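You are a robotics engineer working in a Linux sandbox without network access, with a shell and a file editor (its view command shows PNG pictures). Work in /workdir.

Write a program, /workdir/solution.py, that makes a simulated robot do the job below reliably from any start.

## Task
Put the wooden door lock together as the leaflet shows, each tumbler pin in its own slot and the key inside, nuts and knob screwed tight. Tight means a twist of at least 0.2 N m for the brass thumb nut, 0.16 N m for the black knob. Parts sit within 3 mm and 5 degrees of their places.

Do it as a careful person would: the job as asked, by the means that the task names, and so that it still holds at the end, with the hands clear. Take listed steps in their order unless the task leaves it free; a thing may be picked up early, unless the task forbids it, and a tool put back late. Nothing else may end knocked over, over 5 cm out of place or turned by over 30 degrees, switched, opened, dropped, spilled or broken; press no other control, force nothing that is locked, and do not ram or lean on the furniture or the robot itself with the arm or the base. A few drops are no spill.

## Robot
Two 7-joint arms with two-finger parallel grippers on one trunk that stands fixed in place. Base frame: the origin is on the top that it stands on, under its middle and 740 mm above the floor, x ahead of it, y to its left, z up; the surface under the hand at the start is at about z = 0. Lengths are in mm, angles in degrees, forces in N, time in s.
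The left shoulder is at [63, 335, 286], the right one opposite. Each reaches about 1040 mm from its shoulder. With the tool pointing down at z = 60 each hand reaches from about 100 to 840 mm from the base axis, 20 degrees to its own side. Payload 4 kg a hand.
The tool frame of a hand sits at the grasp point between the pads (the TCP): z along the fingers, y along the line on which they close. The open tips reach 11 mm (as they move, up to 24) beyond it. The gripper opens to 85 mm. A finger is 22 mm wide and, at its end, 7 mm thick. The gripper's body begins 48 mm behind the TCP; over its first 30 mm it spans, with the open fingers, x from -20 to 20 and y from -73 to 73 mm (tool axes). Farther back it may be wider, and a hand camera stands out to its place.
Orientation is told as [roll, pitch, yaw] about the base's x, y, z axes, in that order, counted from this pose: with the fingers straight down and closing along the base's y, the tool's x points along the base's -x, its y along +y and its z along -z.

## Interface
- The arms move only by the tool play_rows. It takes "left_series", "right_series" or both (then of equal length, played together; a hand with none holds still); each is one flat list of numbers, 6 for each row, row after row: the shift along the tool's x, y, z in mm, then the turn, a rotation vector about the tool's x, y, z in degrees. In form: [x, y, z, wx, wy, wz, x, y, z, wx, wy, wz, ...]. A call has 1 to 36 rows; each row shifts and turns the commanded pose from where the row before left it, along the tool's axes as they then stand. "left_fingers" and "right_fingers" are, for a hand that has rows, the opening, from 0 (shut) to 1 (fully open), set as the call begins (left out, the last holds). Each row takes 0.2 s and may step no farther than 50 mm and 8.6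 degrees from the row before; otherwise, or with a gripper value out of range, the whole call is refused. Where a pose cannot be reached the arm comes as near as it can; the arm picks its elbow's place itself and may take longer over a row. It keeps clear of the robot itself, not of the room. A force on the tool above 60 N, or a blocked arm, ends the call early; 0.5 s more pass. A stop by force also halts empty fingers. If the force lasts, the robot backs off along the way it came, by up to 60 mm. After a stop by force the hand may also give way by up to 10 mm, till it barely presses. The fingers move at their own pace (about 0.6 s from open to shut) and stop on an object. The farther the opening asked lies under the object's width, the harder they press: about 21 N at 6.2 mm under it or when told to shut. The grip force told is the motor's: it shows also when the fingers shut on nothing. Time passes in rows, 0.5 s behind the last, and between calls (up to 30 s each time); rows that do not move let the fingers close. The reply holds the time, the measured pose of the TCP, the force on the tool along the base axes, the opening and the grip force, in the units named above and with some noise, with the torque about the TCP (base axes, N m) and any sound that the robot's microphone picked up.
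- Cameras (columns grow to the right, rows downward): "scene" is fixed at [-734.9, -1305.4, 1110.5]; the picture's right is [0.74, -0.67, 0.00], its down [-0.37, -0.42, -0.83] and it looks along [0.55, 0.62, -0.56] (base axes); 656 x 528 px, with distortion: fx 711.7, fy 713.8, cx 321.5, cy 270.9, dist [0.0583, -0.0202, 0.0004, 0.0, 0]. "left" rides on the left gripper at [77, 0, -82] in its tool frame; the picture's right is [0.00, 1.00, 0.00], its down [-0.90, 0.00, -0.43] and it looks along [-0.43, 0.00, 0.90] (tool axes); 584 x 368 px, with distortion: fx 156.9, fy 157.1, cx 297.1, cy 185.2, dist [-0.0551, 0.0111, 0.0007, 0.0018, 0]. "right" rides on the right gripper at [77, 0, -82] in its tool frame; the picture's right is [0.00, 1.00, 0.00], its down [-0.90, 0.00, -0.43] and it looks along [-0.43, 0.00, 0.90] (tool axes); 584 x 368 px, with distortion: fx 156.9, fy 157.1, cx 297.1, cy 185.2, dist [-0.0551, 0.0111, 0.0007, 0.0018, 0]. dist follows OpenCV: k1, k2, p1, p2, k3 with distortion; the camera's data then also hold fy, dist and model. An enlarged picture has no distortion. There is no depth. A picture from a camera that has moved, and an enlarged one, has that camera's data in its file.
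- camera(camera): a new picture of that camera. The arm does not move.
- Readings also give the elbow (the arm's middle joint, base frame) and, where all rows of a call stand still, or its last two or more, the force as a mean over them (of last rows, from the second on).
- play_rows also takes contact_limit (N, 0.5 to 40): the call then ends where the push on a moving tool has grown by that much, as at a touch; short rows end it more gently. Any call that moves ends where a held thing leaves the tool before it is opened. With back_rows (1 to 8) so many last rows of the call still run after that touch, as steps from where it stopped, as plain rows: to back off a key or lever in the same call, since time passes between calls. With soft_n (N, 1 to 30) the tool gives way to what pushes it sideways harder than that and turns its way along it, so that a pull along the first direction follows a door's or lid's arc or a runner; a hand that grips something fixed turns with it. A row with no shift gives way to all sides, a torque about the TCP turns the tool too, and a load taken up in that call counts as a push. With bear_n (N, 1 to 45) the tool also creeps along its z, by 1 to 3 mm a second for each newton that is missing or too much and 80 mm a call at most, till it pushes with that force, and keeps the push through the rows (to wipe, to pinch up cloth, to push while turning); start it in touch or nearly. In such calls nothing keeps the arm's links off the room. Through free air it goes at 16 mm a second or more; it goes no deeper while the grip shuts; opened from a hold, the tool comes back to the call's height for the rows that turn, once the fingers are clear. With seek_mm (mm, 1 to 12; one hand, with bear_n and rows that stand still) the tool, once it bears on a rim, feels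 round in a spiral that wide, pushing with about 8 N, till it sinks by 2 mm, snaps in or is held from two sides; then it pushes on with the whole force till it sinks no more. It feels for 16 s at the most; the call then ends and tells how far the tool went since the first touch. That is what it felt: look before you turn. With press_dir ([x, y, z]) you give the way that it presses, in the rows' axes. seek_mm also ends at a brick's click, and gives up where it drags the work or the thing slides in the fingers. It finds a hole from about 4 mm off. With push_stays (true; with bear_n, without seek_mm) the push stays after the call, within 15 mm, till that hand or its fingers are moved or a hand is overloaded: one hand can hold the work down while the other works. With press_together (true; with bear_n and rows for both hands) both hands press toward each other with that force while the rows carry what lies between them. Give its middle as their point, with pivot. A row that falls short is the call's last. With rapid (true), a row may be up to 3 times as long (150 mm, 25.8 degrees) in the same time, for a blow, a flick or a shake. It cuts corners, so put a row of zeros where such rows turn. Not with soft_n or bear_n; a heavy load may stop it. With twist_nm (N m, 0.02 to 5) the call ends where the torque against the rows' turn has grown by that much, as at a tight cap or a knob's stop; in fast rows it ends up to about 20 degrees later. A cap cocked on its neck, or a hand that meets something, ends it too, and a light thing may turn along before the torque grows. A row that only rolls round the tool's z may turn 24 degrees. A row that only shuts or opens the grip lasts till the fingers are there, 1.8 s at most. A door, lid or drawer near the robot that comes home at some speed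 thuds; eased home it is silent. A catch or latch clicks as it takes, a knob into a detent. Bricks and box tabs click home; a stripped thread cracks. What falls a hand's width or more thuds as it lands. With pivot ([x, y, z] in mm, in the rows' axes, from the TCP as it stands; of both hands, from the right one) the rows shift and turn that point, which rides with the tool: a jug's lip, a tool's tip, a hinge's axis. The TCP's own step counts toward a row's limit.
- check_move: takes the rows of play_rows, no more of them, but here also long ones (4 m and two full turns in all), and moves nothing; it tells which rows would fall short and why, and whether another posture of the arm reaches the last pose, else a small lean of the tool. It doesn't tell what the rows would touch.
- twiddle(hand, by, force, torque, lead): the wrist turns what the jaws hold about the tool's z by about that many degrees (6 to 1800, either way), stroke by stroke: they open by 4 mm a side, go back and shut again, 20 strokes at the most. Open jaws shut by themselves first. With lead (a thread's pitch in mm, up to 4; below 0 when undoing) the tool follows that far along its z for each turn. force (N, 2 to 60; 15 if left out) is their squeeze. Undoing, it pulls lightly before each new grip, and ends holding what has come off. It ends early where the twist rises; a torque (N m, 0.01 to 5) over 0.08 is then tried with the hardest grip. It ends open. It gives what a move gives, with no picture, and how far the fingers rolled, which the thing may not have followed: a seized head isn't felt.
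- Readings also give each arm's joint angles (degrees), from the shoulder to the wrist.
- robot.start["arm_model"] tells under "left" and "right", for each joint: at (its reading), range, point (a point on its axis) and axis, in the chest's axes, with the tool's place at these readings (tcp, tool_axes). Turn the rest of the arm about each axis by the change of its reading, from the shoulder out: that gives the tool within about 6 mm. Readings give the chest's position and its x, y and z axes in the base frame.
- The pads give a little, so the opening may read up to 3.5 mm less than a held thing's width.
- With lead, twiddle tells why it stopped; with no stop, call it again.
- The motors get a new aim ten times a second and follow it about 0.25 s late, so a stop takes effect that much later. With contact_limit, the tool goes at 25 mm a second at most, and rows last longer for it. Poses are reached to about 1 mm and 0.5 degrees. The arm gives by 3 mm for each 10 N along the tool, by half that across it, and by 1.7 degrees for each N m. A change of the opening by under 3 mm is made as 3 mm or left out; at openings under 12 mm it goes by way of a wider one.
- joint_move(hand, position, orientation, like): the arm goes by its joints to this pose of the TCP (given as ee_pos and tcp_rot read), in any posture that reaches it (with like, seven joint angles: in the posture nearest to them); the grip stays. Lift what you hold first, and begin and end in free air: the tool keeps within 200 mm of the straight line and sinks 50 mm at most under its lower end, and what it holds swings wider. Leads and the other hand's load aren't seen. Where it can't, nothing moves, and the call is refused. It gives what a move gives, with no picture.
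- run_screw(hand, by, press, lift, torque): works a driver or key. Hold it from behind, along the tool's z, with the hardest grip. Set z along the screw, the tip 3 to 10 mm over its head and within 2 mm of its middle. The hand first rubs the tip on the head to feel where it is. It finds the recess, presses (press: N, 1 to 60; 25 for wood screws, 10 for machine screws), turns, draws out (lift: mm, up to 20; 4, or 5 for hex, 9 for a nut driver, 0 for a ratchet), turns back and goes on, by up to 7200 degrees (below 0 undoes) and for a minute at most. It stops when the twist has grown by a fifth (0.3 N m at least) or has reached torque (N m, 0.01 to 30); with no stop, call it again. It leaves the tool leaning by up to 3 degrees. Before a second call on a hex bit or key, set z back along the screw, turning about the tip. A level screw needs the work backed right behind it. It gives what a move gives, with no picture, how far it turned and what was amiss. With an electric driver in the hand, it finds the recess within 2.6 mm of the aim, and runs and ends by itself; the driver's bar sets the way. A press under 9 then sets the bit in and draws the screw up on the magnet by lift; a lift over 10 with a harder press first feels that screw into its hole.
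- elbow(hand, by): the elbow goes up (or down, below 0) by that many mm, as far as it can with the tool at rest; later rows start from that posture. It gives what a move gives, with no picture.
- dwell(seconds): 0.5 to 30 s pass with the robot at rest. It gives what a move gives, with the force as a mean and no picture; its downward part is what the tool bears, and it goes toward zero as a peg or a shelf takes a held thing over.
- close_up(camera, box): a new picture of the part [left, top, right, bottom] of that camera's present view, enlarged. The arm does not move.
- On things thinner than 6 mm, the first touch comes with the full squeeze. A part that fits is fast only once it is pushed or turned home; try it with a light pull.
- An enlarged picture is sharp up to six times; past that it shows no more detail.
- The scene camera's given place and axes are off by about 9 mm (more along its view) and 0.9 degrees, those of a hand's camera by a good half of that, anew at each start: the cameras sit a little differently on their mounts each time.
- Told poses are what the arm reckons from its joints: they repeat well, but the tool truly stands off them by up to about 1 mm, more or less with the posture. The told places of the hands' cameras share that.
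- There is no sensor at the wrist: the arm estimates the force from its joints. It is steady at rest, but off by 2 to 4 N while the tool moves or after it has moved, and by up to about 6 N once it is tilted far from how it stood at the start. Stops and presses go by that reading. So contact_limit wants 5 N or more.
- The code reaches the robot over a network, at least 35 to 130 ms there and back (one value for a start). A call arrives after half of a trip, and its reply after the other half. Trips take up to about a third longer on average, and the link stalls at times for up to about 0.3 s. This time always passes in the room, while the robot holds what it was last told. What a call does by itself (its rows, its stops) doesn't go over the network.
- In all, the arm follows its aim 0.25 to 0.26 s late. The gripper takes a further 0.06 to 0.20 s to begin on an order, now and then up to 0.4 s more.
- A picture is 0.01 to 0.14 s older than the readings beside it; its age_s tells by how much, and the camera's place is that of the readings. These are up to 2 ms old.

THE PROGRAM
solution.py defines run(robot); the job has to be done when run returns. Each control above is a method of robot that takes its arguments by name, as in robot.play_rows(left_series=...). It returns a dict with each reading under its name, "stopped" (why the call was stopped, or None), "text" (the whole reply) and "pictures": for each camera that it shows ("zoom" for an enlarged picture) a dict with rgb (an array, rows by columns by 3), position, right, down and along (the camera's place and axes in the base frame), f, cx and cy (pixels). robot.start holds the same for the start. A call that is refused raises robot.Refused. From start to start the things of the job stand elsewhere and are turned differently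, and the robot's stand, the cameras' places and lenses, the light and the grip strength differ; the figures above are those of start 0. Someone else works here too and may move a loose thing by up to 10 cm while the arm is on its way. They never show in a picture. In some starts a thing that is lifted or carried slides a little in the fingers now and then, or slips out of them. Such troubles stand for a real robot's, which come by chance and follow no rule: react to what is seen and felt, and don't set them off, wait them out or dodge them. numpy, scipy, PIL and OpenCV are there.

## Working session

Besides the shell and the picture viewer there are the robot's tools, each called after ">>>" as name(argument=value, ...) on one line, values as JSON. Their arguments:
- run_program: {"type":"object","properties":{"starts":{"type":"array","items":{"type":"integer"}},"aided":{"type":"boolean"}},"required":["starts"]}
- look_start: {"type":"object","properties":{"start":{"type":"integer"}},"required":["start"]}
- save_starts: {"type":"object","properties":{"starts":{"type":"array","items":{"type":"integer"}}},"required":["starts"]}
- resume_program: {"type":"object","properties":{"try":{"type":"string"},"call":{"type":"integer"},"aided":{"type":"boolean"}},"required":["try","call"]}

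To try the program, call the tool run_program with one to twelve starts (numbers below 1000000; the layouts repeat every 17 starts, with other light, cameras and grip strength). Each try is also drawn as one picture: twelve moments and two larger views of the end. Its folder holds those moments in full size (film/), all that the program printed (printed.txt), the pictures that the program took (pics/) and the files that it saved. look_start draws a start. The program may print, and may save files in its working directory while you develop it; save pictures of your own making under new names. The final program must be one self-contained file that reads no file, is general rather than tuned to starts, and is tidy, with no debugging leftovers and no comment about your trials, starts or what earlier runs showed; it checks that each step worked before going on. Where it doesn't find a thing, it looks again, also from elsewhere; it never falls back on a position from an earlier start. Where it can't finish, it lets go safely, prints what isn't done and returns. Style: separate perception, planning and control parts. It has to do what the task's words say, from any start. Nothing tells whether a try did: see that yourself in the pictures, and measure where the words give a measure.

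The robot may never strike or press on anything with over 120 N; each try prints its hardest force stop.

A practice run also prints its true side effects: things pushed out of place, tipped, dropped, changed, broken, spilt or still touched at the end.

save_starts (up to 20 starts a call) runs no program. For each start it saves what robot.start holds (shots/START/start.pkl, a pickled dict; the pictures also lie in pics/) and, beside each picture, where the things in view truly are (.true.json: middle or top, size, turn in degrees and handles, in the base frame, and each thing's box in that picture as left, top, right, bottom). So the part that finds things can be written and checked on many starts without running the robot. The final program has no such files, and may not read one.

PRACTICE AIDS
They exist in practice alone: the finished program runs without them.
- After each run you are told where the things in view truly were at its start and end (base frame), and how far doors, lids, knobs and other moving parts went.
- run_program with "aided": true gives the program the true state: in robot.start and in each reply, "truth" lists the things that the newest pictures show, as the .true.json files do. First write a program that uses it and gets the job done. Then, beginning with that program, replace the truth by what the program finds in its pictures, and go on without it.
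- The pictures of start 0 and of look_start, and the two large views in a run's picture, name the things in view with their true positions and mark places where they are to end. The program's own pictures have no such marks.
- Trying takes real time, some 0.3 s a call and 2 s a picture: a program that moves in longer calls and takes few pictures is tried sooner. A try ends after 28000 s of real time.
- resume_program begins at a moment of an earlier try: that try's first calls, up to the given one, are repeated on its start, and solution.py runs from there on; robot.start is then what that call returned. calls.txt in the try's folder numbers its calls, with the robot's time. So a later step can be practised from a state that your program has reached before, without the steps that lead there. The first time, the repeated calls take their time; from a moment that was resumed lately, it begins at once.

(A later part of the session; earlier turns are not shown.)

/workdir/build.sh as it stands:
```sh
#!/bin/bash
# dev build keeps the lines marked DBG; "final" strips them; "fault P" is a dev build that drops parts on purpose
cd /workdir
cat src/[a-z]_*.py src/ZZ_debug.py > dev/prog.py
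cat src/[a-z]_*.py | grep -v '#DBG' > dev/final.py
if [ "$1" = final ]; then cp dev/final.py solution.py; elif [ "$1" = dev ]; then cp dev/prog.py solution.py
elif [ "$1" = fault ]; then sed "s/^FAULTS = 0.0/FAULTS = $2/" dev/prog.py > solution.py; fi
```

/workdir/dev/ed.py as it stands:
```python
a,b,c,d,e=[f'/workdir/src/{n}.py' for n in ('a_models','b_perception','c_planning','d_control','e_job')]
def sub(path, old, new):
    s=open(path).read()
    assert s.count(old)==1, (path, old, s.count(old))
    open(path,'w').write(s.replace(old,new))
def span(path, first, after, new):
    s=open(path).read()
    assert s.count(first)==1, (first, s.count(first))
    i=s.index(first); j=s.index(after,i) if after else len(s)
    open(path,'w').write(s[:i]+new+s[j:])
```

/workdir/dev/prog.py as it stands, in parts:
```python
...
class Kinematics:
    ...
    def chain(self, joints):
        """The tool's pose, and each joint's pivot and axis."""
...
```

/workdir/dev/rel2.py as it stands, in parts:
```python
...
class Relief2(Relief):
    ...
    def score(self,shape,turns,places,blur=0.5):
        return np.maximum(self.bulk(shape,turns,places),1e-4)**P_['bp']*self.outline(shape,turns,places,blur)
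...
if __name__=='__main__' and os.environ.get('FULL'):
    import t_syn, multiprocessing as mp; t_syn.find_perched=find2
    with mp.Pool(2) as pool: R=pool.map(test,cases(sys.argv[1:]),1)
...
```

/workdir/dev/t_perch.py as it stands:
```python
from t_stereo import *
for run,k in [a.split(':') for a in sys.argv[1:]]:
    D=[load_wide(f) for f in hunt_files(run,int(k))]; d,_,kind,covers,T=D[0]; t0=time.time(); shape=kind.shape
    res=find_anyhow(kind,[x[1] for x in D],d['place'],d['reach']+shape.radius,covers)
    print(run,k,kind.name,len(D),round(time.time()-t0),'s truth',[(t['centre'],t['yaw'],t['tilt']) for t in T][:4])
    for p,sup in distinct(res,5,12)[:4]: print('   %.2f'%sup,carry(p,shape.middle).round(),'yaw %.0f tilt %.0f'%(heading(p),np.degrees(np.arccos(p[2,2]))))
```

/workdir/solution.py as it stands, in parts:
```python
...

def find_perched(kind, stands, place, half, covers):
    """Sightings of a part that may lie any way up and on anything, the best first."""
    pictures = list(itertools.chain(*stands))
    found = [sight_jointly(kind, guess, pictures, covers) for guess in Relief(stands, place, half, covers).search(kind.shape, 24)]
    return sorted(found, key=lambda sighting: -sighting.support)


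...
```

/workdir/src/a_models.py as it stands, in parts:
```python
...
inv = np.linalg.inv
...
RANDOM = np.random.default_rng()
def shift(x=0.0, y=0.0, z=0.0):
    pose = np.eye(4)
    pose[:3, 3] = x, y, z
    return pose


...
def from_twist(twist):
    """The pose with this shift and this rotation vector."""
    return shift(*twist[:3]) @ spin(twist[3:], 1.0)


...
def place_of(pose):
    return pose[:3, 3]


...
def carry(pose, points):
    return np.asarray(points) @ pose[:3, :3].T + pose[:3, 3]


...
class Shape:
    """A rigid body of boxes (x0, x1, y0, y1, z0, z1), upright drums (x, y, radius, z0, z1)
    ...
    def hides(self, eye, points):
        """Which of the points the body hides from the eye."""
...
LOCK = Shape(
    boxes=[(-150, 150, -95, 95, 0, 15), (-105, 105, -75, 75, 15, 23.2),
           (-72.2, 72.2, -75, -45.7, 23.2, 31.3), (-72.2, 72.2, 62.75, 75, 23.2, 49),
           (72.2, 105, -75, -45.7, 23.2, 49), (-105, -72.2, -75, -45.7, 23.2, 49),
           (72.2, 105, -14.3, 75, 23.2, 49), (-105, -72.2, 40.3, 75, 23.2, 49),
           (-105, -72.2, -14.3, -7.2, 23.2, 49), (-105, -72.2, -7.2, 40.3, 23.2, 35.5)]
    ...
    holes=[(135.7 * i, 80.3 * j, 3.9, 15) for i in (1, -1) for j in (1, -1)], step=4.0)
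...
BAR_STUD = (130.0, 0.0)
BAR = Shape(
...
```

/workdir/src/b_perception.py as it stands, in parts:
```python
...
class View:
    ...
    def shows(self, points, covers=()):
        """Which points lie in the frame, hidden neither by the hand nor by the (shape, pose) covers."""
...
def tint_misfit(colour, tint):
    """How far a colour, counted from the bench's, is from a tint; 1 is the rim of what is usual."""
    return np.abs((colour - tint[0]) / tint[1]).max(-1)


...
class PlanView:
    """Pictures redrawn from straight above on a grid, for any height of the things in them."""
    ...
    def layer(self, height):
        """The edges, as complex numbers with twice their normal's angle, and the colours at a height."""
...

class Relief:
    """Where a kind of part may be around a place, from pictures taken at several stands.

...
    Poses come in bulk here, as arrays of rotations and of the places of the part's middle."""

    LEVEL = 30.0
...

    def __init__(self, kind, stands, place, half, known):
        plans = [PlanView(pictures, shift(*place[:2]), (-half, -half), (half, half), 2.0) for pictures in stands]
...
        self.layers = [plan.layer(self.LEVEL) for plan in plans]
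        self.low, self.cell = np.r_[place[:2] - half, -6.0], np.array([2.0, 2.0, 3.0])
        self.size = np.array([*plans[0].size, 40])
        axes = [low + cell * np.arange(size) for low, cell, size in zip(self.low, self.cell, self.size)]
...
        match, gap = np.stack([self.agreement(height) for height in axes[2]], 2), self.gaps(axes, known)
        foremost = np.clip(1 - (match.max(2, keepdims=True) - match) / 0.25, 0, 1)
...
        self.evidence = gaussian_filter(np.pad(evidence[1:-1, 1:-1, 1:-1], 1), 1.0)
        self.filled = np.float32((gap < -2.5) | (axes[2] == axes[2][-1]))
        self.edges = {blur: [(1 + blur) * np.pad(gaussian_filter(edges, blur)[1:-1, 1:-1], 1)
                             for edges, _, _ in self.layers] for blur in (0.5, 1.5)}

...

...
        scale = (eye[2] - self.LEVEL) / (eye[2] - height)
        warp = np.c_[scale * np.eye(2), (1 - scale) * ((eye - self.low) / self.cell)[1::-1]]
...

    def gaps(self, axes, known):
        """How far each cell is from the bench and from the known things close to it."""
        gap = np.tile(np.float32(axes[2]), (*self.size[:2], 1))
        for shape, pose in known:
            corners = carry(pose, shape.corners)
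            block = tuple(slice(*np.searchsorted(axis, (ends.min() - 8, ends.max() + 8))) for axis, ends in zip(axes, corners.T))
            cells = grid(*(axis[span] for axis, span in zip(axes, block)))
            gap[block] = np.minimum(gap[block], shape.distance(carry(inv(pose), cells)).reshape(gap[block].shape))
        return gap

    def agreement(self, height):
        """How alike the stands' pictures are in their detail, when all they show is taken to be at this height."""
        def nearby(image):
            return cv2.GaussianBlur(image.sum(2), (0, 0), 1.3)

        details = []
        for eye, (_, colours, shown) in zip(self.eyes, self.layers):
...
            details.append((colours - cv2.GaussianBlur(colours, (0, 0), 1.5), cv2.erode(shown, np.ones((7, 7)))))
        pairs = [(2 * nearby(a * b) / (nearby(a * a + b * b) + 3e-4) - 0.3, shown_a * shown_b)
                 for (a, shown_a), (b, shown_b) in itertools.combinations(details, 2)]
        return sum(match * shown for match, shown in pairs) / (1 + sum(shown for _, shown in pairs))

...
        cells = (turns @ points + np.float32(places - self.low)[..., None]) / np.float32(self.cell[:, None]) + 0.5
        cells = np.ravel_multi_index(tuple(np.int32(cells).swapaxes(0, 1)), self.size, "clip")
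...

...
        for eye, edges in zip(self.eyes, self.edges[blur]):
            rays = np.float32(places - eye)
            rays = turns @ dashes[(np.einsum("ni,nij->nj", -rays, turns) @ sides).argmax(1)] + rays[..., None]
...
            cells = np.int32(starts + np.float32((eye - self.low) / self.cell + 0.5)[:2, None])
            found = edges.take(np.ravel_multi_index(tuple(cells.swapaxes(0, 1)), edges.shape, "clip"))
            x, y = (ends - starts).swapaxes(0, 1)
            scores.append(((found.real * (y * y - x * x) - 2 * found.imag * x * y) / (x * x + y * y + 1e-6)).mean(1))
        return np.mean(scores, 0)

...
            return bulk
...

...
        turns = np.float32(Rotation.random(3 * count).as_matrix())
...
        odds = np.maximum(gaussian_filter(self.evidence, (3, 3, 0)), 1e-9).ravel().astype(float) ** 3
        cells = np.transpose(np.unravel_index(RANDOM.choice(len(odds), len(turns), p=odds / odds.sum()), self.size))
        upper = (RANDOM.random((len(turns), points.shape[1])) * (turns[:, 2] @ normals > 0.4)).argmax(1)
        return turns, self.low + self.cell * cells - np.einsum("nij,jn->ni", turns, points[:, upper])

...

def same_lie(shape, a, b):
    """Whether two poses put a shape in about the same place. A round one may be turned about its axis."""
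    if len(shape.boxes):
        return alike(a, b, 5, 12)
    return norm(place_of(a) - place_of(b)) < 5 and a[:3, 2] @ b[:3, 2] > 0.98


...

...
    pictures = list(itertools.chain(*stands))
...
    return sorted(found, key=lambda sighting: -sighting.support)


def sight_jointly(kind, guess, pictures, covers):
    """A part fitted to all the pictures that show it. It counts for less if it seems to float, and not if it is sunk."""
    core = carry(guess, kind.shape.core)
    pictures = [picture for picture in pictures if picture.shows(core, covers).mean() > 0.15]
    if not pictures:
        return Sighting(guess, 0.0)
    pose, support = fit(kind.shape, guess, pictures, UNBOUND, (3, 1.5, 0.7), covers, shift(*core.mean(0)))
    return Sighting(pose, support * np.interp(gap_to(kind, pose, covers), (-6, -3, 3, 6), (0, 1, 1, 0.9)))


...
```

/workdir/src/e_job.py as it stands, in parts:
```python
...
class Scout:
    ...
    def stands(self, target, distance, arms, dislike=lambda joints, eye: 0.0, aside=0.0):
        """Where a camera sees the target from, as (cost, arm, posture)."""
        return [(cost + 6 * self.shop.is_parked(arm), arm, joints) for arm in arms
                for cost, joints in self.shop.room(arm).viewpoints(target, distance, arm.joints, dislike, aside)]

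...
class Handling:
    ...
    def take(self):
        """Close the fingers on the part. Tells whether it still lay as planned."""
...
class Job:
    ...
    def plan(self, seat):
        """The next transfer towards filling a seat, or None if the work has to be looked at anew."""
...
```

```bash
cd /workdir/dev; cat > e1.py <<'EOF'
from ed import *
sub(a,'BAR_STUD = (130.0, 0.0)','PLATE, CASE = Shape(LOCK.boxes[:1]), Shape(LOCK.boxes[1:])\nBAR_STUD = (130.0, 0.0)')
span(b,'class Relief:','    def gaps(self','''class Relief:
    """Where a kind of part may be around a place, from pictures taken at several stands.

    Space is cut into cells. A cell's evidence is high where the stands agree on a surface that no known
    thing accounts for, and where they all see the part's colour in front of another one.
    Poses come in bulk here, as arrays of rotations and of the places of the part's middle."""

    LEVEL = 30.0
    QUARTER_TURNS = np.float32(Rotation.create_group("O").as_matrix())

    def __init__(self, kind, stands, place, half, known):
        plans = [PlanView(pictures, shift(*place[:2]), (-half, -half), (half, half), 2.0) for pictures in stands]
        self.shape, self.eyes = kind.shape, [place_of(pictures[0].eye) for pictures in stands]
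        self.layers = [plan.layer(self.LEVEL) for plan in plans]
        self.low, self.cell = np.r_[place[:2] - half, -6.0], np.array([2.0, 2.0, 3.0])
        self.size = np.array([*plans[0].size, 40])
        axes = [low + cell * np.arange(size) for low, cell, size in zip(self.low, self.cell, self.size)]
        tints = [self.tints(kind, plan, eye, known) for plan, eye in zip(plans, self.eyes)]
        votes = np.stack([sum(self.seen_at(height, *pair) for pair in zip(self.eyes, tints)) for height in axes[2]], 2)
        tinted, stark = (votes[..., i] / (votes[..., 2] + 0.25) for i in (0, 1))
        match, gap = np.stack([self.agreement(height) for height in axes[2]], 2), self.gaps(axes, known)
        foremost = np.clip(1 - (match.max(2, keepdims=True) - match) / 0.25, 0, 1)
        weight = np.clip(gap / 6 - 0.2, 0.1, 1) * foremost * (0.3 + 0.7 * tinted ** 2)
        evidence = match * np.where(match > 0, weight, 0.3) + 0.7 * stark ** 3 * (gap > 0)
        self.evidence = gaussian_filter(np.pad(evidence[1:-1, 1:-1, 1:-1], 1), 1.0)
        self.filled = np.float32((gap < -2.5) | (axes[2] == axes[2][-1]))
        self.edges = {blur: [(1 + blur) * np.pad(gaussian_filter(edges, blur)[1:-1, 1:-1], 1)
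                             for edges, _, _ in self.layers] for blur in (0.5, 1.5)}

    def tints(self, kind, plan, eye, known):
        """Maps for one stand: of the kind's tint, of that tint where it differs from what is behind, and of sight."""
        _, colours, shown = plan.layer(self.LEVEL)
        ground = eye + (plan.places + self.LEVEL * Z - eye) * eye[2] / (eye[2] - self.LEVEL)
        things = [(piece, pose) for shape, pose in known for piece in ((PLATE, CASE) if shape is LOCK else (shape,))]
        things.sort(key=lambda thing: carry(thing[1], thing[0].corners)[:, 2].min())
        behind, oddness = np.zeros(len(ground), int), np.zeros(shown.shape)
        for number, (shape, pose) in enumerate(things, 1):
            behind[shape.hides(carry(inv(pose), eye), carry(inv(pose), ground))] = number
        for number in np.unique(behind[shown.ravel()]):
            area = shown & (behind.reshape(shown.shape) == number)
            low, high = np.percentile(colours[area], (15, 85), axis=0)
            oddness[area] = tint_misfit(colours[area], ((low + high) / 2, (high - low) / 2 + (0.08, 0.02, 0.02)))
        tinted = np.clip(1.8 - tint_misfit(colours, kind.tint), 0, 1) * shown
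        return np.stack([tinted, tinted * np.clip(oddness - 0.8, 0, 1), shown], 2)

    def seen_at(self, height, eye, image):
        """A stand's map redrawn as though all that it shows were at this height."""
        scale = (eye[2] - self.LEVEL) / (eye[2] - height)
        warp = np.c_[scale * np.eye(2), (1 - scale) * ((eye - self.low) / self.cell)[1::-1]]
        return cv2.warpAffine(np.float32(image), warp, image.shape[1::-1], flags=cv2.INTER_LINEAR | cv2.WARP_INVERSE_MAP)

''')
span(b,'''            scale = (eye[2] - self.LEVEL) / (eye[2] - height)
            warp = np.c_[scale * np.eye(2), (1 - scale) * ((eye - self.low) / self.cell)[1::-1]]
            colours, shown =''','            details.append(','''            colours, shown = self.seen_at(height, eye, colours), self.seen_at(height, eye, shown)
''')
span(b,'    def bulk(self','def same_lie','''    def bulk(self, turns, places):
        """How much evidence lies on the part's upper faces, less its share that is sunk into known things."""
        points, normals = self.shape.facets
        cells = (turns @ points + np.float32(places - self.low)[..., None]) / np.float32(self.cell[:, None]) + 0.5
        cells = np.ravel_multi_index(tuple(np.int32(cells).swapaxes(0, 1)), self.size, "clip")
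        upward = np.maximum(turns[:, 2] @ normals, 0)
        return (upward * self.evidence.take(cells) - 0.3 * self.filled.take(cells)).mean(1)

    def outline(self, turns, places, blur):
        """How well the part's edges lie on those that each stand shows."""
        (sides, dashes), scores = self.shape.aspects, []
        for eye, edges in zip(self.eyes, self.edges[blur]):
            rays = np.float32(places - eye)
            rays = turns @ dashes[(np.einsum("ni,nij->nj", -rays, turns) @ sides).argmax(1)] + rays[..., None]
            flat = rays[:, :2] / rays[:, 2:] * np.float32((self.LEVEL - eye[2]) / self.cell[0])
            starts, ends = np.split(flat, 2, axis=2)
            cells = np.int32(starts + np.float32((eye - self.low) / self.cell + 0.5)[:2, None])
            found = edges.take(np.ravel_multi_index(tuple(cells.swapaxes(0, 1)), edges.shape, "clip"))
            x, y = (ends - starts).swapaxes(0, 1)
            scores.append(((found.real * (y * y - x * x) - 2 * found.imag * x * y) / (x * x + y * y + 1e-6)).mean(1))
        return np.mean(scores, 0)

    def scores(self, turns, places, blur=None):
        """The poses' worth: by their bulk alone, or with their outlines against edges that are so much blurred."""
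        lots = [(turns[i:i + 1500], places[i:i + 1500]) for i in range(0, len(turns), 1500)]
        bulk = np.concatenate([self.bulk(*lot) for lot in lots])
        if blur is None:
            return bulk
        return np.maximum(bulk, 1e-4) ** 0.35 * np.concatenate([self.outline(*lot, blur) for lot in lots])

    def scattered(self, count):
        """Chance poses that each lay an upper face of the part on some evidence."""
        points, normals = self.shape.facets
        turns = np.float32(Rotation.random(3 * count).as_matrix())
        turns = turns[np.ptp(turns[:, 2] @ self.shape.corners.T, axis=1) < 115][:count]
        odds = np.maximum(gaussian_filter(self.evidence, (3, 3, 0)), 1e-9).ravel().astype(float) ** 3
        cells = np.transpose(np.unravel_index(RANDOM.choice(len(odds), len(turns), p=odds / odds.sum()), self.size))
        upper = (RANDOM.random((len(turns), points.shape[1])) * (turns[:, 2] @ normals > 0.4)).argmax(1)
        return turns, self.low + self.cell * cells - np.einsum("nij,jn->ni", turns, points[:, upper])

    def bettered(self, turns, places, step, blur, leaps):
        """For each pose, the best of it and eleven variants about a step away, and its score.

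        With leaps, some variants are rolled, flipped or slid lengthwise."""
        half, count = (self.shape.high - self.shape.low) / 2, len(turns)
        lengthwise, levers = np.eye(3)[half.argmax()], np.sqrt(half @ half - half ** 2)
        changes = RANDOM.normal(size=(count, 12, 6)) * (RANDOM.random((count, 12, 6)) < 0.45)
        changes *= step * np.r_[np.sqrt(half / half.min()), 1 / levers]
        changes[:, 0] = 0
        if leaps:
            changes[:, 1:3, 3:] = lengthwise * RANDOM.uniform(-np.pi, np.pi, (count, 2, 1))
            changes[:, 3, 3:] = np.pi * np.eye(3)[RANDOM.integers(3, size=count)]
            changes[:, 4:6] = np.r_[lengthwise, 0, 0, 0] * RANDOM.normal(size=(count, 2, 1)) * half.max() / 4
        changes, turns = changes.reshape(-1, 6), turns.repeat(12, 0)
        places = places.repeat(12, 0) + np.einsum("nij,nj->ni", turns, changes[:, :3])
        turns = turns @ np.float32(Rotation.from_rotvec(changes[:, 3:]).as_matrix())
        scores = self.scores(turns, places, blur)
        best = 12 * np.arange(count) + scores.reshape(-1, 12).argmax(1)
        return turns[best], places[best], scores[best]

    def search(self, count):
        """The likeliest poses: chance poses, bettered step by step, and at last the best ones turned every way up."""
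        turns, places = map(np.concatenate, zip(*(self.scattered(10000) for _ in range(5))))
        scores = self.scores(turns, places)
        stages = [(step, None, False) for step in np.geomspace(8, 4, 5)]
        stages += [(step, 1.5 if step > 1.8 else 0.5, True) for step in np.geomspace(4, 1, 30)]
        for stage, size in zip(stages, np.geomspace(1500, 150, len(stages))):
            kept = spread_out(places, scores, int(size))
            turns, places, scores = self.bettered(turns[kept], places[kept], *stage)
        best = np.argsort(-scores)[:12]
        turns = np.r_[turns, (turns[best, None] @ self.QUARTER_TURNS).reshape(-1, 3, 3)]
        places = np.r_[places, places[best].repeat(len(self.QUARTER_TURNS), 0)]
        for step in np.geomspace(3, 0.7, 20):
            turns, places, scores = self.bettered(turns, places, step, 1.5 if step > 1.8 else 0.5, False)
        leads = []
        for i in np.argsort(-scores):
            pose = from_twist(np.r_[places[i], Rotation.from_matrix(turns[i]).as_rotvec(degrees=True)])
            pose = pose @ shift(*-self.shape.middle)
            if len(leads) < count and not any(same_lie(self.shape, pose, lead) for lead in leads):
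                leads.append(pose)
        return leads


def spread_out(places, scores, count):
    """The indices of the best scores, where each counts for less the more better ones lie close to it."""
    squares = np.int32(places[:, :2] / 25 + RANDOM.random(2)) @ (1000, 1)
    order = np.lexsort((-scores, squares))
    rivals = np.arange(len(order)) - np.searchsorted(squares[order], squares[order])
    return order[np.argsort(-scores[order] / (12 + rivals))[:count]]


''')
span(b,'def find_perched','def sight_jointly','''def find_anyhow(kind, stands, place, half, covers, leads=()):
    """Sightings from several stands of a part that may lie any way up and on anything, the best first."""
    pictures = list(itertools.chain(*stands))
    guesses = [*leads, *Relief(kind, stands, place, half, covers).search(24)]
    found = [sight_jointly(kind, guess, pictures, covers) for guess in guesses]
    return sorted(found, key=lambda sighting: -sighting.support)


''')
EOF
python3 e1.py; sed -i 's/find_perched/find_anyhow/' t_syn.py t_perch.py ../src/e_job.py; cd ..; ./build.sh; cd dev; export OMP_NUM_THREADS=1; time python3 t_syn.py 0-18 100-111
```

```text
101 black pin 0.64 [374.31 -182.08 47.09 | 117.14 -19.26 -117.35] 0.49 [376.12 -182.67 45.17 | -14.16 -100.94 17.10]
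105 black pin 0.62 [374.33 -181.83 46.83 | 117.55 -19.58 -116.89] 0.54 [374.09 -181.70 47.35 | 119.66 18.18 115.60]
top 27 of 29 ['0.96/0.66', '0.94/0.63', '0.90/0.53', '0.95/0.68', '0.88/0.53', '0.92/0.65', '0.86/0.51', '0.83/0.54', '0.90/0.56', '0.94/0.75', '0.97/0.66', '0.92/0.73', '0.89/0.72', '0.88/0.57', '0.75/0.53', '0.94/0.55', '0.76/0.46', '0.83/0.55', '0.85/0.47', '0.74/0.54', '0.87/0.59', '0.89/0.76', '0.83/0.69', '0.76/0.65', '0.85/0.85', '0.83/0.69', '0.83/0.70']
real	3m1.406s
user	5m30.950s
sys	0m12.822s
```

```bash
cd /workdir; wc -l src/*.py; cat build.sh; cat src/a_models.py
```

```text
    88 src/ZZ_debug.py
   391 src/a_models.py
   656 src/b_perception.py
   512 src/c_planning.py
   158 src/d_control.py
   671 src/e_job.py
  2476 total
#!/bin/bash
# dev build keeps the lines marked DBG; "final" strips them; "fault P" is a dev build that drops parts on purpose
cd /workdir
cat src/[a-z]_*.py src/ZZ_debug.py > dev/prog.py
cat src/[a-z]_*.py | grep -v '#DBG' > dev/final.py
if [ "$1" = final ]; then cp dev/final.py solution.py; elif [ "$1" = dev ]; then cp dev/prog.py solution.py
elif [ "$1" = fault ]; then sed "s/^FAULTS = 0.0/FAULTS = $2/" dev/prog.py > solution.py; fi
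"""Assemble the wooden door lock: bar, four pins, key, front board, four nuts, knob.

The file has five parts: geometry and models, perception, planning, control, and the job.
Lengths are in mm and angles in degrees. Poses are 4 x 4 matrices in the base frame.
The lock's own frame lies on the bench amid its four studs, with x towards the knob and
y towards the heads of the pins.
"""
import contextlib
import functools
import itertools
from collections import Counter, namedtuple
from dataclasses import dataclass

import cv2
import numpy as np
from scipy.linalg import eigh
from scipy.ndimage import gaussian_filter
from scipy.optimize import least_squares
from scipy.spatial import Delaunay
from scipy.spatial.transform import Rotation

# ======================================================================================
# Geometry and models
# ======================================================================================

X, Y, Z = np.eye(3)
inv = np.linalg.inv
norm = np.linalg.norm
RANDOM = np.random.default_rng()


def shift(x=0.0, y=0.0, z=0.0):
    pose = np.eye(4)
    pose[:3, 3] = x, y, z
    return pose


def spin(axis, angle):
    pose = np.eye(4)
    pose[:3, :3] = cv2.Rodrigues(np.radians(angle) * np.asarray(axis, float))[0]
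    return pose


def from_twist(twist):
    """The pose with this shift and this rotation vector."""
    return shift(*twist[:3]) @ spin(twist[3:], 1.0)


def to_twist(pose):
    return np.r_[pose[:3, 3], Rotation.from_matrix(pose[:3, :3]).as_rotvec(degrees=True)]


def place_of(pose):
    return pose[:3, 3]


def heading(pose):
    return np.degrees(np.arctan2(pose[1, 0], pose[0, 0]))


def levelled(pose):
    """The pose laid flat on the bench."""
    return shift(*pose[:2, 3]) @ spin(Z, heading(pose))


def lifted(pose, height):
    return shift(0, 0, height) @ pose


def lean(pose):
    """The angle between a pose's z axis and the vertical line."""
    return np.degrees(np.arccos(min(1.0, abs(pose[2, 2]))))


def alike(a, b, mm, degrees):
    """Whether two poses are within so much of each other."""
    twist = to_twist(inv(a) @ b)
    return norm(twist[:3]) <= mm and norm(twist[3:]) <= degrees


def carry(pose, points):
    return np.asarray(points) @ pose[:3, :3].T + pose[:3, 3]


def wrap(angle):
    return (angle + 180.0) % 360.0 - 180.0


def grid(*axes):
    return np.stack(np.meshgrid(*axes, indexing="ij"), -1).reshape(-1, len(axes))


def spaced(low, high, step):
    return np.linspace(low, high, max(2, int(np.ceil((high - low) / step)) + 1))


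def all_round(count):
    """Directions that are spread evenly over the sphere."""
    steps = np.arange(count) + 0.5
    height, angle = 1 - 2 * steps / count, steps * np.pi * (3 - np.sqrt(5))
    return np.c_[np.sqrt(1 - height ** 2) * np.cos(angle), np.sqrt(1 - height ** 2) * np.sin(angle), height]


class Shape:
    """A rigid body of boxes (x0, x1, y0, y1, z0, z1), upright drums (x, y, radius, z0, z1)
    and the rims of holes (x, y, radius, z)."""

    def __init__(self, boxes=(), drums=(), holes=(), step=3.0):
        self.boxes = np.array(boxes, float).reshape(-1, 3, 2)
        self.drums = np.array(drums, float).reshape(-1, 5)
        self.holes = np.array(holes, float).reshape(-1, 4)
        self.step = step
        around = [[(x - r, x + r), (y - r, y + r), (z0, z1)] for x, y, r, z0, z1 in self.drums]
        self.blocks = np.concatenate([self.boxes, np.reshape(around, (-1, 3, 2))])
        self.low, self.high = self.blocks[:, :, 0].min(0), self.blocks[:, :, 1].max(0)
        self.middle = (self.low + self.high) / 2
        self.radius = norm(self.high - self.middle)
        self.corners = grid(*zip(self.low, self.high))

    def distance(self, points):
        """How far each point is outside the body; below zero within it."""
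        best = np.full(len(points), np.inf)
        if len(self.boxes):
            out = np.maximum(self.boxes[:, :, 0] - points[:, None], points[:, None] - self.boxes[:, :, 1])
            best = (norm(np.maximum(out, 0), axis=2) + np.minimum(out.max(2), 0)).min(1)
        for x, y, r, z0, z1 in self.drums:
            side = np.hypot(points[:, 0] - x, points[:, 1] - y) - r
            end = np.maximum(z0 - points[:, 2], points[:, 2] - z1)
            out = np.hypot(np.maximum(side, 0), np.maximum(end, 0)) + np.minimum(np.maximum(side, end), 0)
            best = np.minimum(best, out)
        return best

    def hides(self, eye, points):
        """Which of the points the body hides from the eye."""
        def cuts(low, high):
            a, b = (low + 0.3 - eye) / ray, (high - 0.3 - eye) / ray
            enter, leave = np.minimum(a, b).max(1), np.maximum(a, b).min(1)
            return (enter < leave) & (enter < 1) & (leave > 0)

        ray = points - eye
        ray[np.abs(ray) < 1e-9] = 1e-9
        near = cuts(self.low - 0.3, self.high + 0.3)
        ray, hidden = ray[near], np.zeros(near.sum(), bool)
        for box in self.boxes:
            hidden |= cuts(*box.T)
        for x, y, r, z0, z1 in self.drums:
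            off = eye[:2] - (x, y)
            square, mixed = (ray[:, :2] ** 2).sum(1), ray[:, :2] @ off
            root = np.sqrt(np.maximum(mixed ** 2 - square * (off @ off - (r - 0.25) ** 2), 0))
            a, b = (z0 + 0.1 - eye[2]) / ray[:, 2], (z1 - 0.1 - eye[2]) / ray[:, 2]
            enter = np.maximum((-mixed - root) / square, np.minimum(a, b))
            leave = np.minimum((-mixed + root) / square, np.maximum(a, b))
            hidden |= (enter < leave) & (enter < 1) & (leave > 0)
        near[near] = hidden
        return near

    def creases(self):
        """Points on the body's sharp edges and the edges' directions there."""
        points, directions = [], []
        for box, axis in itertools.product(self.boxes, range(3)):
            a, b = np.delete(np.eye(3), axis, 0)
            values = list(box)
            values[axis] = spaced(box[axis, 0] + 1.5, box[axis, 1] - 1.5, self.step)
            line = grid(*values)
            filled = sum(self.distance(line + 0.5 * (i * a + j * b)) < 0 for i in (1, -1) for j in (1, -1))
            points.append(line[filled % 2 == 1])
            directions.append(np.tile(np.eye(3)[axis], (len(points[-1]), 1)))
        rims = [(x, y, r, z) for x, y, r, *ends in self.drums for z in ends
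                if not any(wider > r and z in faces for _, _, wider, *faces in self.drums)] + list(self.holes)
        for x, y, r, z in rims:
            angle = np.linspace(0, 2 * np.pi, max(12, int(2 * np.pi * r / self.step)), endpoint=False)
            cos, sin = np.cos(angle), np.sin(angle)
            points.append(np.c_[x + r * cos, y + r * sin, z + 0 * cos])
            directions.append(np.c_[-sin, cos, 0 * cos])
        return np.concatenate(points), np.concatenate(directions)

    def edges_from(self, eye):
        """The creases and the drums' outlines that an eye at this place sees."""
        points, directions = self.creases
        for x, y, r, z0, z1 in self.drums[self.drums[:, 4] - self.drums[:, 3] > 6]:
            off = eye[:2] - (x, y)
            half = np.arccos(min(1.0, r / max(norm(off), 1e-6)))
            for angle in np.arctan2(off[1], off[0]) + np.array([half, -half]):
                line = grid([x + r * np.cos(angle)], [y + r * np.sin(angle)], spaced(z0 + 1.5, z1 - 1.5, self.step))
                points, directions = np.r_[points, line], np.r_[directions, np.tile(Z, (len(line), 1))]
        seen = ~self.hides(eye, points)
        return points[seen], directions[seen]

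    def skin(self):
        """Points spread over the body's surface."""
        points = [grid(*(spaced(a, b, np.clip(np.ptp(block, axis=1).min(), 5, 16)) for a, b in block))
                  for block in self.boxes]
        points += [grid([0], [0], [z0, (z0 + z1) / 2, z1]) + (x + r * np.cos(angle), y + r * np.sin(angle), 0)
                   for x, y, r, z0, z1 in self.drums for angle in np.arange(12) * np.pi / 6]
        points = np.concatenate(points)
        return points[self.distance(points) > -0.1]

    def core(self):
        """Points well within the body."""
        points = grid(*(spaced(a + 2.5, b - 2.5, max(3, (b - a) / 12)) for a, b in zip(self.low, self.high)))
        return points[self.distance(points) < -2]

    def facets(self):
        """Points scattered over the surface, counted from the middle, and the normals there; one to a column."""
        points = RANDOM.uniform(self.low - 1, self.high + 1, (40000, 3))
        points = points[np.abs(self.distance(points) - 0.5) < 0.5][:300]
        gaps = self.distance(points)
        normals = np.array([self.distance(points + 0.01 * axis) - gaps for axis in (X, Y, Z)]) / 0.01
        return np.float32((points - self.middle).T - normals * gaps), np.float32(normals)

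    def aspects(self):
        """Directions all round the body, and for each the starts and the ends of dashes along the edges seen from there.

        Edges that run as few others do get more dashes."""
        sides, dashes = all_round(300), []
        for side in sides:
            points, directions = self.edges_from(self.middle + 260 * side)
            shares = np.cumsum((np.abs(directions @ side) < 0.9) / norm(directions @ directions.T, axis=1))
            chosen = np.searchsorted(shares / shares[-1], (np.arange(72) + 0.5) / 72)
            dashes.append((np.r_[points[chosen], (points + directions)[chosen]] - self.middle).T)
        return np.float32(sides.T), np.float32(dashes)


STUDS = [(88.2 * i, 59.15 * j) for i, j in ((-1, 1), (1, -1), (1, 1), (-1, -1))]
LOCK = Shape(
    boxes=[(-150, 150, -95, 95, 0, 15), (-105, 105, -75, 75, 15, 23.2),
           (-72.2, 72.2, -75, -45.7, 23.2, 31.3), (-72.2, 72.2, 62.75, 75, 23.2, 49),
           (72.2, 105, -75, -45.7, 23.2, 49), (-105, -72.2, -75, -45.7, 23.2, 49),
           (72.2, 105, -14.3, 75, 23.2, 49), (-105, -72.2, 40.3, 75, 23.2, 49),
           (-105, -72.2, -14.3, -7.2, 23.2, 49), (-105, -72.2, -7.2, 40.3, 23.2, 35.5)]
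    + [(max(x - 7.33, -72.2) if x > -60 else -72.2, x + 7.33 if x < 60 else 72.2, -14.3, 62.75, 23.2, 31.3)
       for x in range(-60, 61, 30)],
    drums=[(x, y, 2.9, 49, 72.5) for x, y in STUDS],
    holes=[(135.7 * i, 80.3 * j, 3.9, 15) for i in (1, -1) for j in (1, -1)], step=4.0)
PLATE, CASE = Shape(LOCK.boxes[:1]), Shape(LOCK.boxes[1:])
BAR_STUD = (130.0, 0.0)
BAR = Shape(
    boxes=[(-150, 150, -15, 5, 0, 23.4), (-150, -68.6, 5, 15, 0, 23.4), (38.6, 150, 5, 15, 0, 23.4)]
    + [(x - 6.4, x + 6.4, 5, 15, 0, 23.4) for x in (-45, -15, 15)],
    drums=[(*BAR_STUD, 2.5, 23.4, 35.3)], step=4.0)
HEADS = {"red": 14, "cream": 26, "black": 8, "yellow": 20}
PINS = {colour: Shape(boxes=[(-7, 7, -38, y, 0, 11.8), (-7, 7, y, 38, 0, 24)], step=2.5)
        for colour, y in HEADS.items()}
KEY = Shape(
    boxes=[(-119.5, -74.8, -25.9, 8, 0, 11.2), (-74.8, 119.5, -17.7, 0, 0, 11.2)]
    + [(30 * i - 2.0, 30 * i + 9.6, 0, y, 0, 11.2) for i, y in enumerate(HEADS.values())])
BOARD = Shape(boxes=[(-105, 105, -75, 75, 0, 12), (-50, 50, -13, 13, 12, 29)],
              holes=[(x, y, 4.25, 12) for x, y in STUDS], step=4.0)
NUT = Shape(drums=[(0, 0, 8, 0, 5), (0, 0, 12.75, 5, 14)], holes=[(0, 0, 3.15, 0), (0, 0, 3.15, 14)], step=2.0)
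KNOB = Shape(drums=[(0, 0, 9.9, 0, 16.3), (0, 0, 14, 16.3, 28), (0, 0, 10, 28, 32)], holes=[(0, 0, 2.7, 0)], step=2.0)

# A grip on an upright part: where the fingers go, the headings of their closing line, the width
# there, and the height of their tips.
Grip = namedtuple("Grip", "x y yaws width floor")
# A grip for a part that lies any way up: its closing line, its width, and points of the faces it takes.
Pinch = namedtuple("Pinch", "axis width face")
# A kind of part. `turns` leave it looking the same, and `rests` are the ways it can lie, upright first.
# `landings` are the ways to set it down, the best first; from an unsteady one it falls into the nearest rest.
# Its tint is how it differs from the bench in log brightness, red over green and green over blue:
# the usual values and how far they stray.
Kind = namedtuple("Kind", "name shape grips turns tint rests landings pinches")
# A part's place in the lock's frame, the height at which its underside enters, its thread if it has
# one, and its step in the leaflet.
Seat = namedtuple("Seat", "kind pose rim thread step")
Thread = namedtuple("Thread", "pitch twist")

ROUND = tuple(range(0, 360, 15))
UPRIGHT = np.eye(4)


def rests_of(shape, *rolls):
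    """The poses of a shape on the bench: upright, and rolled over in these ways."""
    return [UPRIGHT] + [shift(*-carry(roll, shape.core).mean(0)[:2], -carry(roll, shape.skin)[:, 2].min()) @ roll
                        for roll in rolls]


def pinch(axis, x, y, z):
    """The pinch along an axis on the block between these bounds."""
    bounds = np.array([x, y, z], float)
    face = [[(low + high) / 2] if along else spaced(low + 1, high - 1, 2) for (low, high), along in zip(bounds, axis)]
    return Pinch(axis, np.ptp(axis @ bounds), grid(*face))


def board_kind(tint):
    pinches = [pinch(Y, (x - 8, x + 8), (-13, 13), (14, 29)) for x in (0, 25, -25)]
    return Kind("front board", BOARD, [Grip(0, 0, (0,), 26, 14.5)], (0, 180), tint, [UPRIGHT], [UPRIGHT], pinches)


def bar_kind(tint):
    on_stud_and_end = spin(Y, -2.4) @ spin(X, 180)
    pinches = [pinch(Y, (x - 6, x + 6), (-15, 15), (0, 23.4)) for x in (15, -15, -45, 50)]
    pinches += [pinch(Z, (x - 6, x + 6), (-15, 15), (0, 23.4)) for x in (15, -15, -45, 50)]
    return Kind("bar", BAR, [Grip(x, 0, (0, 180), 30, 11.5) for x in (15, -15)], (0,), tint,
                rests_of(BAR, spin(X, 90), spin(X, -90), on_stud_and_end),
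                rests_of(BAR, *(spin(X, roll) for roll in (35, -35, 90, -90, 122, -122, 180))), pinches)


def key_kind(tint):
    blocks = [((-110, -94), (-25.9, 8)), ((-30, -14), (-17.7, 0)), ((-60, -44), (-17.7, 0))]
    pinches = [pinch(axis, x, y, (0, 11.2)) for axis in (Y, Z) for x, y in blocks]
    return Kind("key", KEY, [Grip(-102, -9, (0, 180), 34, 2.5), Grip(-22, -8.85, (0, 180), 17.7, 2.5)], (0,), tint,
                rests_of(KEY, spin(X, 180)), rests_of(KEY, spin(X, 42), spin(X, -42), spin(Y, 33), spin(X, 180)), pinches)


def pin_kind(colour, tint):
    shape, head = PINS[colour], HEADS[colour]
    grips = [Grip(0, min(32, head / 2 + 19), (90, 270), 14, 16), Grip(0, -15, (90, 270), 14, 2.5),
             Grip(0, 0, (0, 180), 76, 2.5)]
    on_head = spin(Y, 180) @ spin(X, -np.degrees(np.arctan2(12.2, 38 + head)))
    rests = rests_of(shape, spin(Y, 90), spin(Y, -90), on_head)
    pinches = [pinch(Y, (-7, 7), (-38, 38), (0, 11.8))]
    pinches += [pinch(axis, (-7, 7), y, z) for y, z in (((-15, -3), (0, 11.8)), ((26, 38), (0, 24)), ((-38, -26), (0, 11.8)))
                for axis in (X, Z)]
    landings = rests[:3] + rests_of(shape, spin(X, 40), spin(X, -40), on_head)[1:]
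    return Kind(f"{colour} pin", shape, grips, (0,), tint, rests, landings, pinches)


def round_kind(name, shape, floor, tint):
    *_, radius, low, high = shape.drums[shape.drums[:, 2].argmax()]
    rests = rests_of(shape, spin(Y, 90), spin(Y, 180))
    pinches = [Pinch(Y, 2 * radius, grid([0], [0], spaced(low, high, 0.5))), pinch(Z, (-7, 7), (-7, 7), (0, shape.high[2]))]
    return Kind(name, shape, [Grip(0, 0, (0,), 2 * radius, floor)], ROUND, tint, rests, rests, pinches)


KINDS = {kind.name: kind for kind in (
    board_kind(((0.33, 0.21, 0.17), (0.35, 0.1, 0.12))),
    bar_kind(((-0.06, 0.19, 0.01), (0.35, 0.12, 0.16))),
    key_kind(((0.64, 0.03, 0.15), (0.45, 0.12, 0.14))),
    pin_kind("yellow", ((0.6, 0.07, 0.6), (0.45, 0.17, 0.33))),
    pin_kind("red", ((-0.18, 0.54, 0.0), (0.5, 0.26, 0.2))),
    pin_kind("cream", ((0.75, -0.05, 0.04), (0.45, 0.14, 0.16))),
    pin_kind("black", ((-0.25, -0.04, -0.13), (0.55, 0.1, 0.14))),
    round_kind("nut", NUT, 2.5, ((0.5, 0.0, 0.55), (0.8, 0.24, 0.6))),
    round_kind("knob", KNOB, 14.0, ((-0.2, -0.04, -0.13), (0.5, 0.1, 0.15))))}
SEATS = [Seat(KINDS["bar"], shift(15, -30, 23.2), 49, None, 2),
         *(Seat(KINDS[f"{colour} pin"], shift(30 * i - 45, 14.6, 23.2), 47, None, 3) for i, colour in enumerate(HEADS)),
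         Seat(KINDS["key"], shift(-49, 12.3, 35.5), 49, None, 4),
         Seat(KINDS["front board"], shift(0, 0, 49), 72.5, None, 5),
         *(Seat(KINDS["nut"], shift(x, y, 61), 72.5, Thread(1.0, 0.26), 6) for x, y in STUDS),
         Seat(KINDS["knob"], shift(145, -30, 46.6), 58.5, Thread(1.0, 0.22), 7)]
STEPS = {seat.kind.name: seat.step for seat in SEATS}

SHEET = Shape(boxes=[(-210, 210, 2, 297, -1.5, 0)], step=6.0)
LEAFLET = Shape(boxes=[(-212, 212, 0, 299, -150, 1)])
LEAFLET_LEAN = spin(X, 62)
LEAFLET_DEPTH = 205.0
TRUNK = [(Shape(boxes=[(-112, 78, -33, 33, 85, 120)],
                drums=[(15, 0, 48, 0, 90), (60, 330, 50, 0, 335), (60, -330, 50, 0, 335)]), np.eye(4)),
         (Shape(drums=[(0, 0, 22, 0, 900)]), shift(10, 0, 110) @ spin(Y, -15.5))]
CAMERA_CASE = Shape(boxes=[(45, 103, -25, 25, -125, -74)])


def finger_reach(opening):
    """How far the fingertips stand beyond the tool's point at this opening."""
    return float(np.interp(opening, (14, 30, 45, 60, 85), (24.0, 23.6, 21.9, 18.9, 11.1)))


class Part:
    """One part of the kit, with its pose if that is known, its seat if it is in one, and where it was last sought."""

    def __init__(self, kind):
        self.kind = kind
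        self.pose = self.seat = self.lost_at = None


@functools.lru_cache(maxsize=None)
def hand_shape(opening):
    """Fingers, knuckles, body and camera of a hand, in the tool's frame."""
    gap, tip = opening / 2, finger_reach(opening)
    finger = [(11, gap, gap + 7.2, tip - 38, tip), (11, gap, gap + 12, tip - 38, tip - 6),
              (11, gap, gap + 13.8, tip - 38, tip - 10), (14, gap + 2, gap + 22, tip - 50, tip - 33),
              (18, min(gap, 24), gap / 2 + 44, -56, tip - 46), (20, 8, gap / 3 + 60, -85, -52)]
    boxes = [(-half, half, *sorted((side * y0, side * y1)), z0, z1)
             for half, y0, y1, z0, z1 in finger for side in (1, -1)]
    boxes += [(-30, 30, -42, 42, -90, -56), (-55, 45, -45, 45, -175, -80), (45, 88, -46, 46, -178, -148)]
    return Shape(boxes=boxes, step=2.0)


@functools.lru_cache(maxsize=None)
def hand_outline(opening):
    """The hand with a margin round it, within which its own edges could be taken for a part's."""
    boxes = hand_shape(opening).boxes.copy()
    inner = np.abs(boxes[:, 1]).argmin(1)
    for box, side in zip(boxes[:10], inner):
        box[1, side] = np.sign(box[1].sum()) * min(abs(box[1, side]), opening / 2)
    return Shape(boxes=boxes + (-1.6, 1.6))
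```

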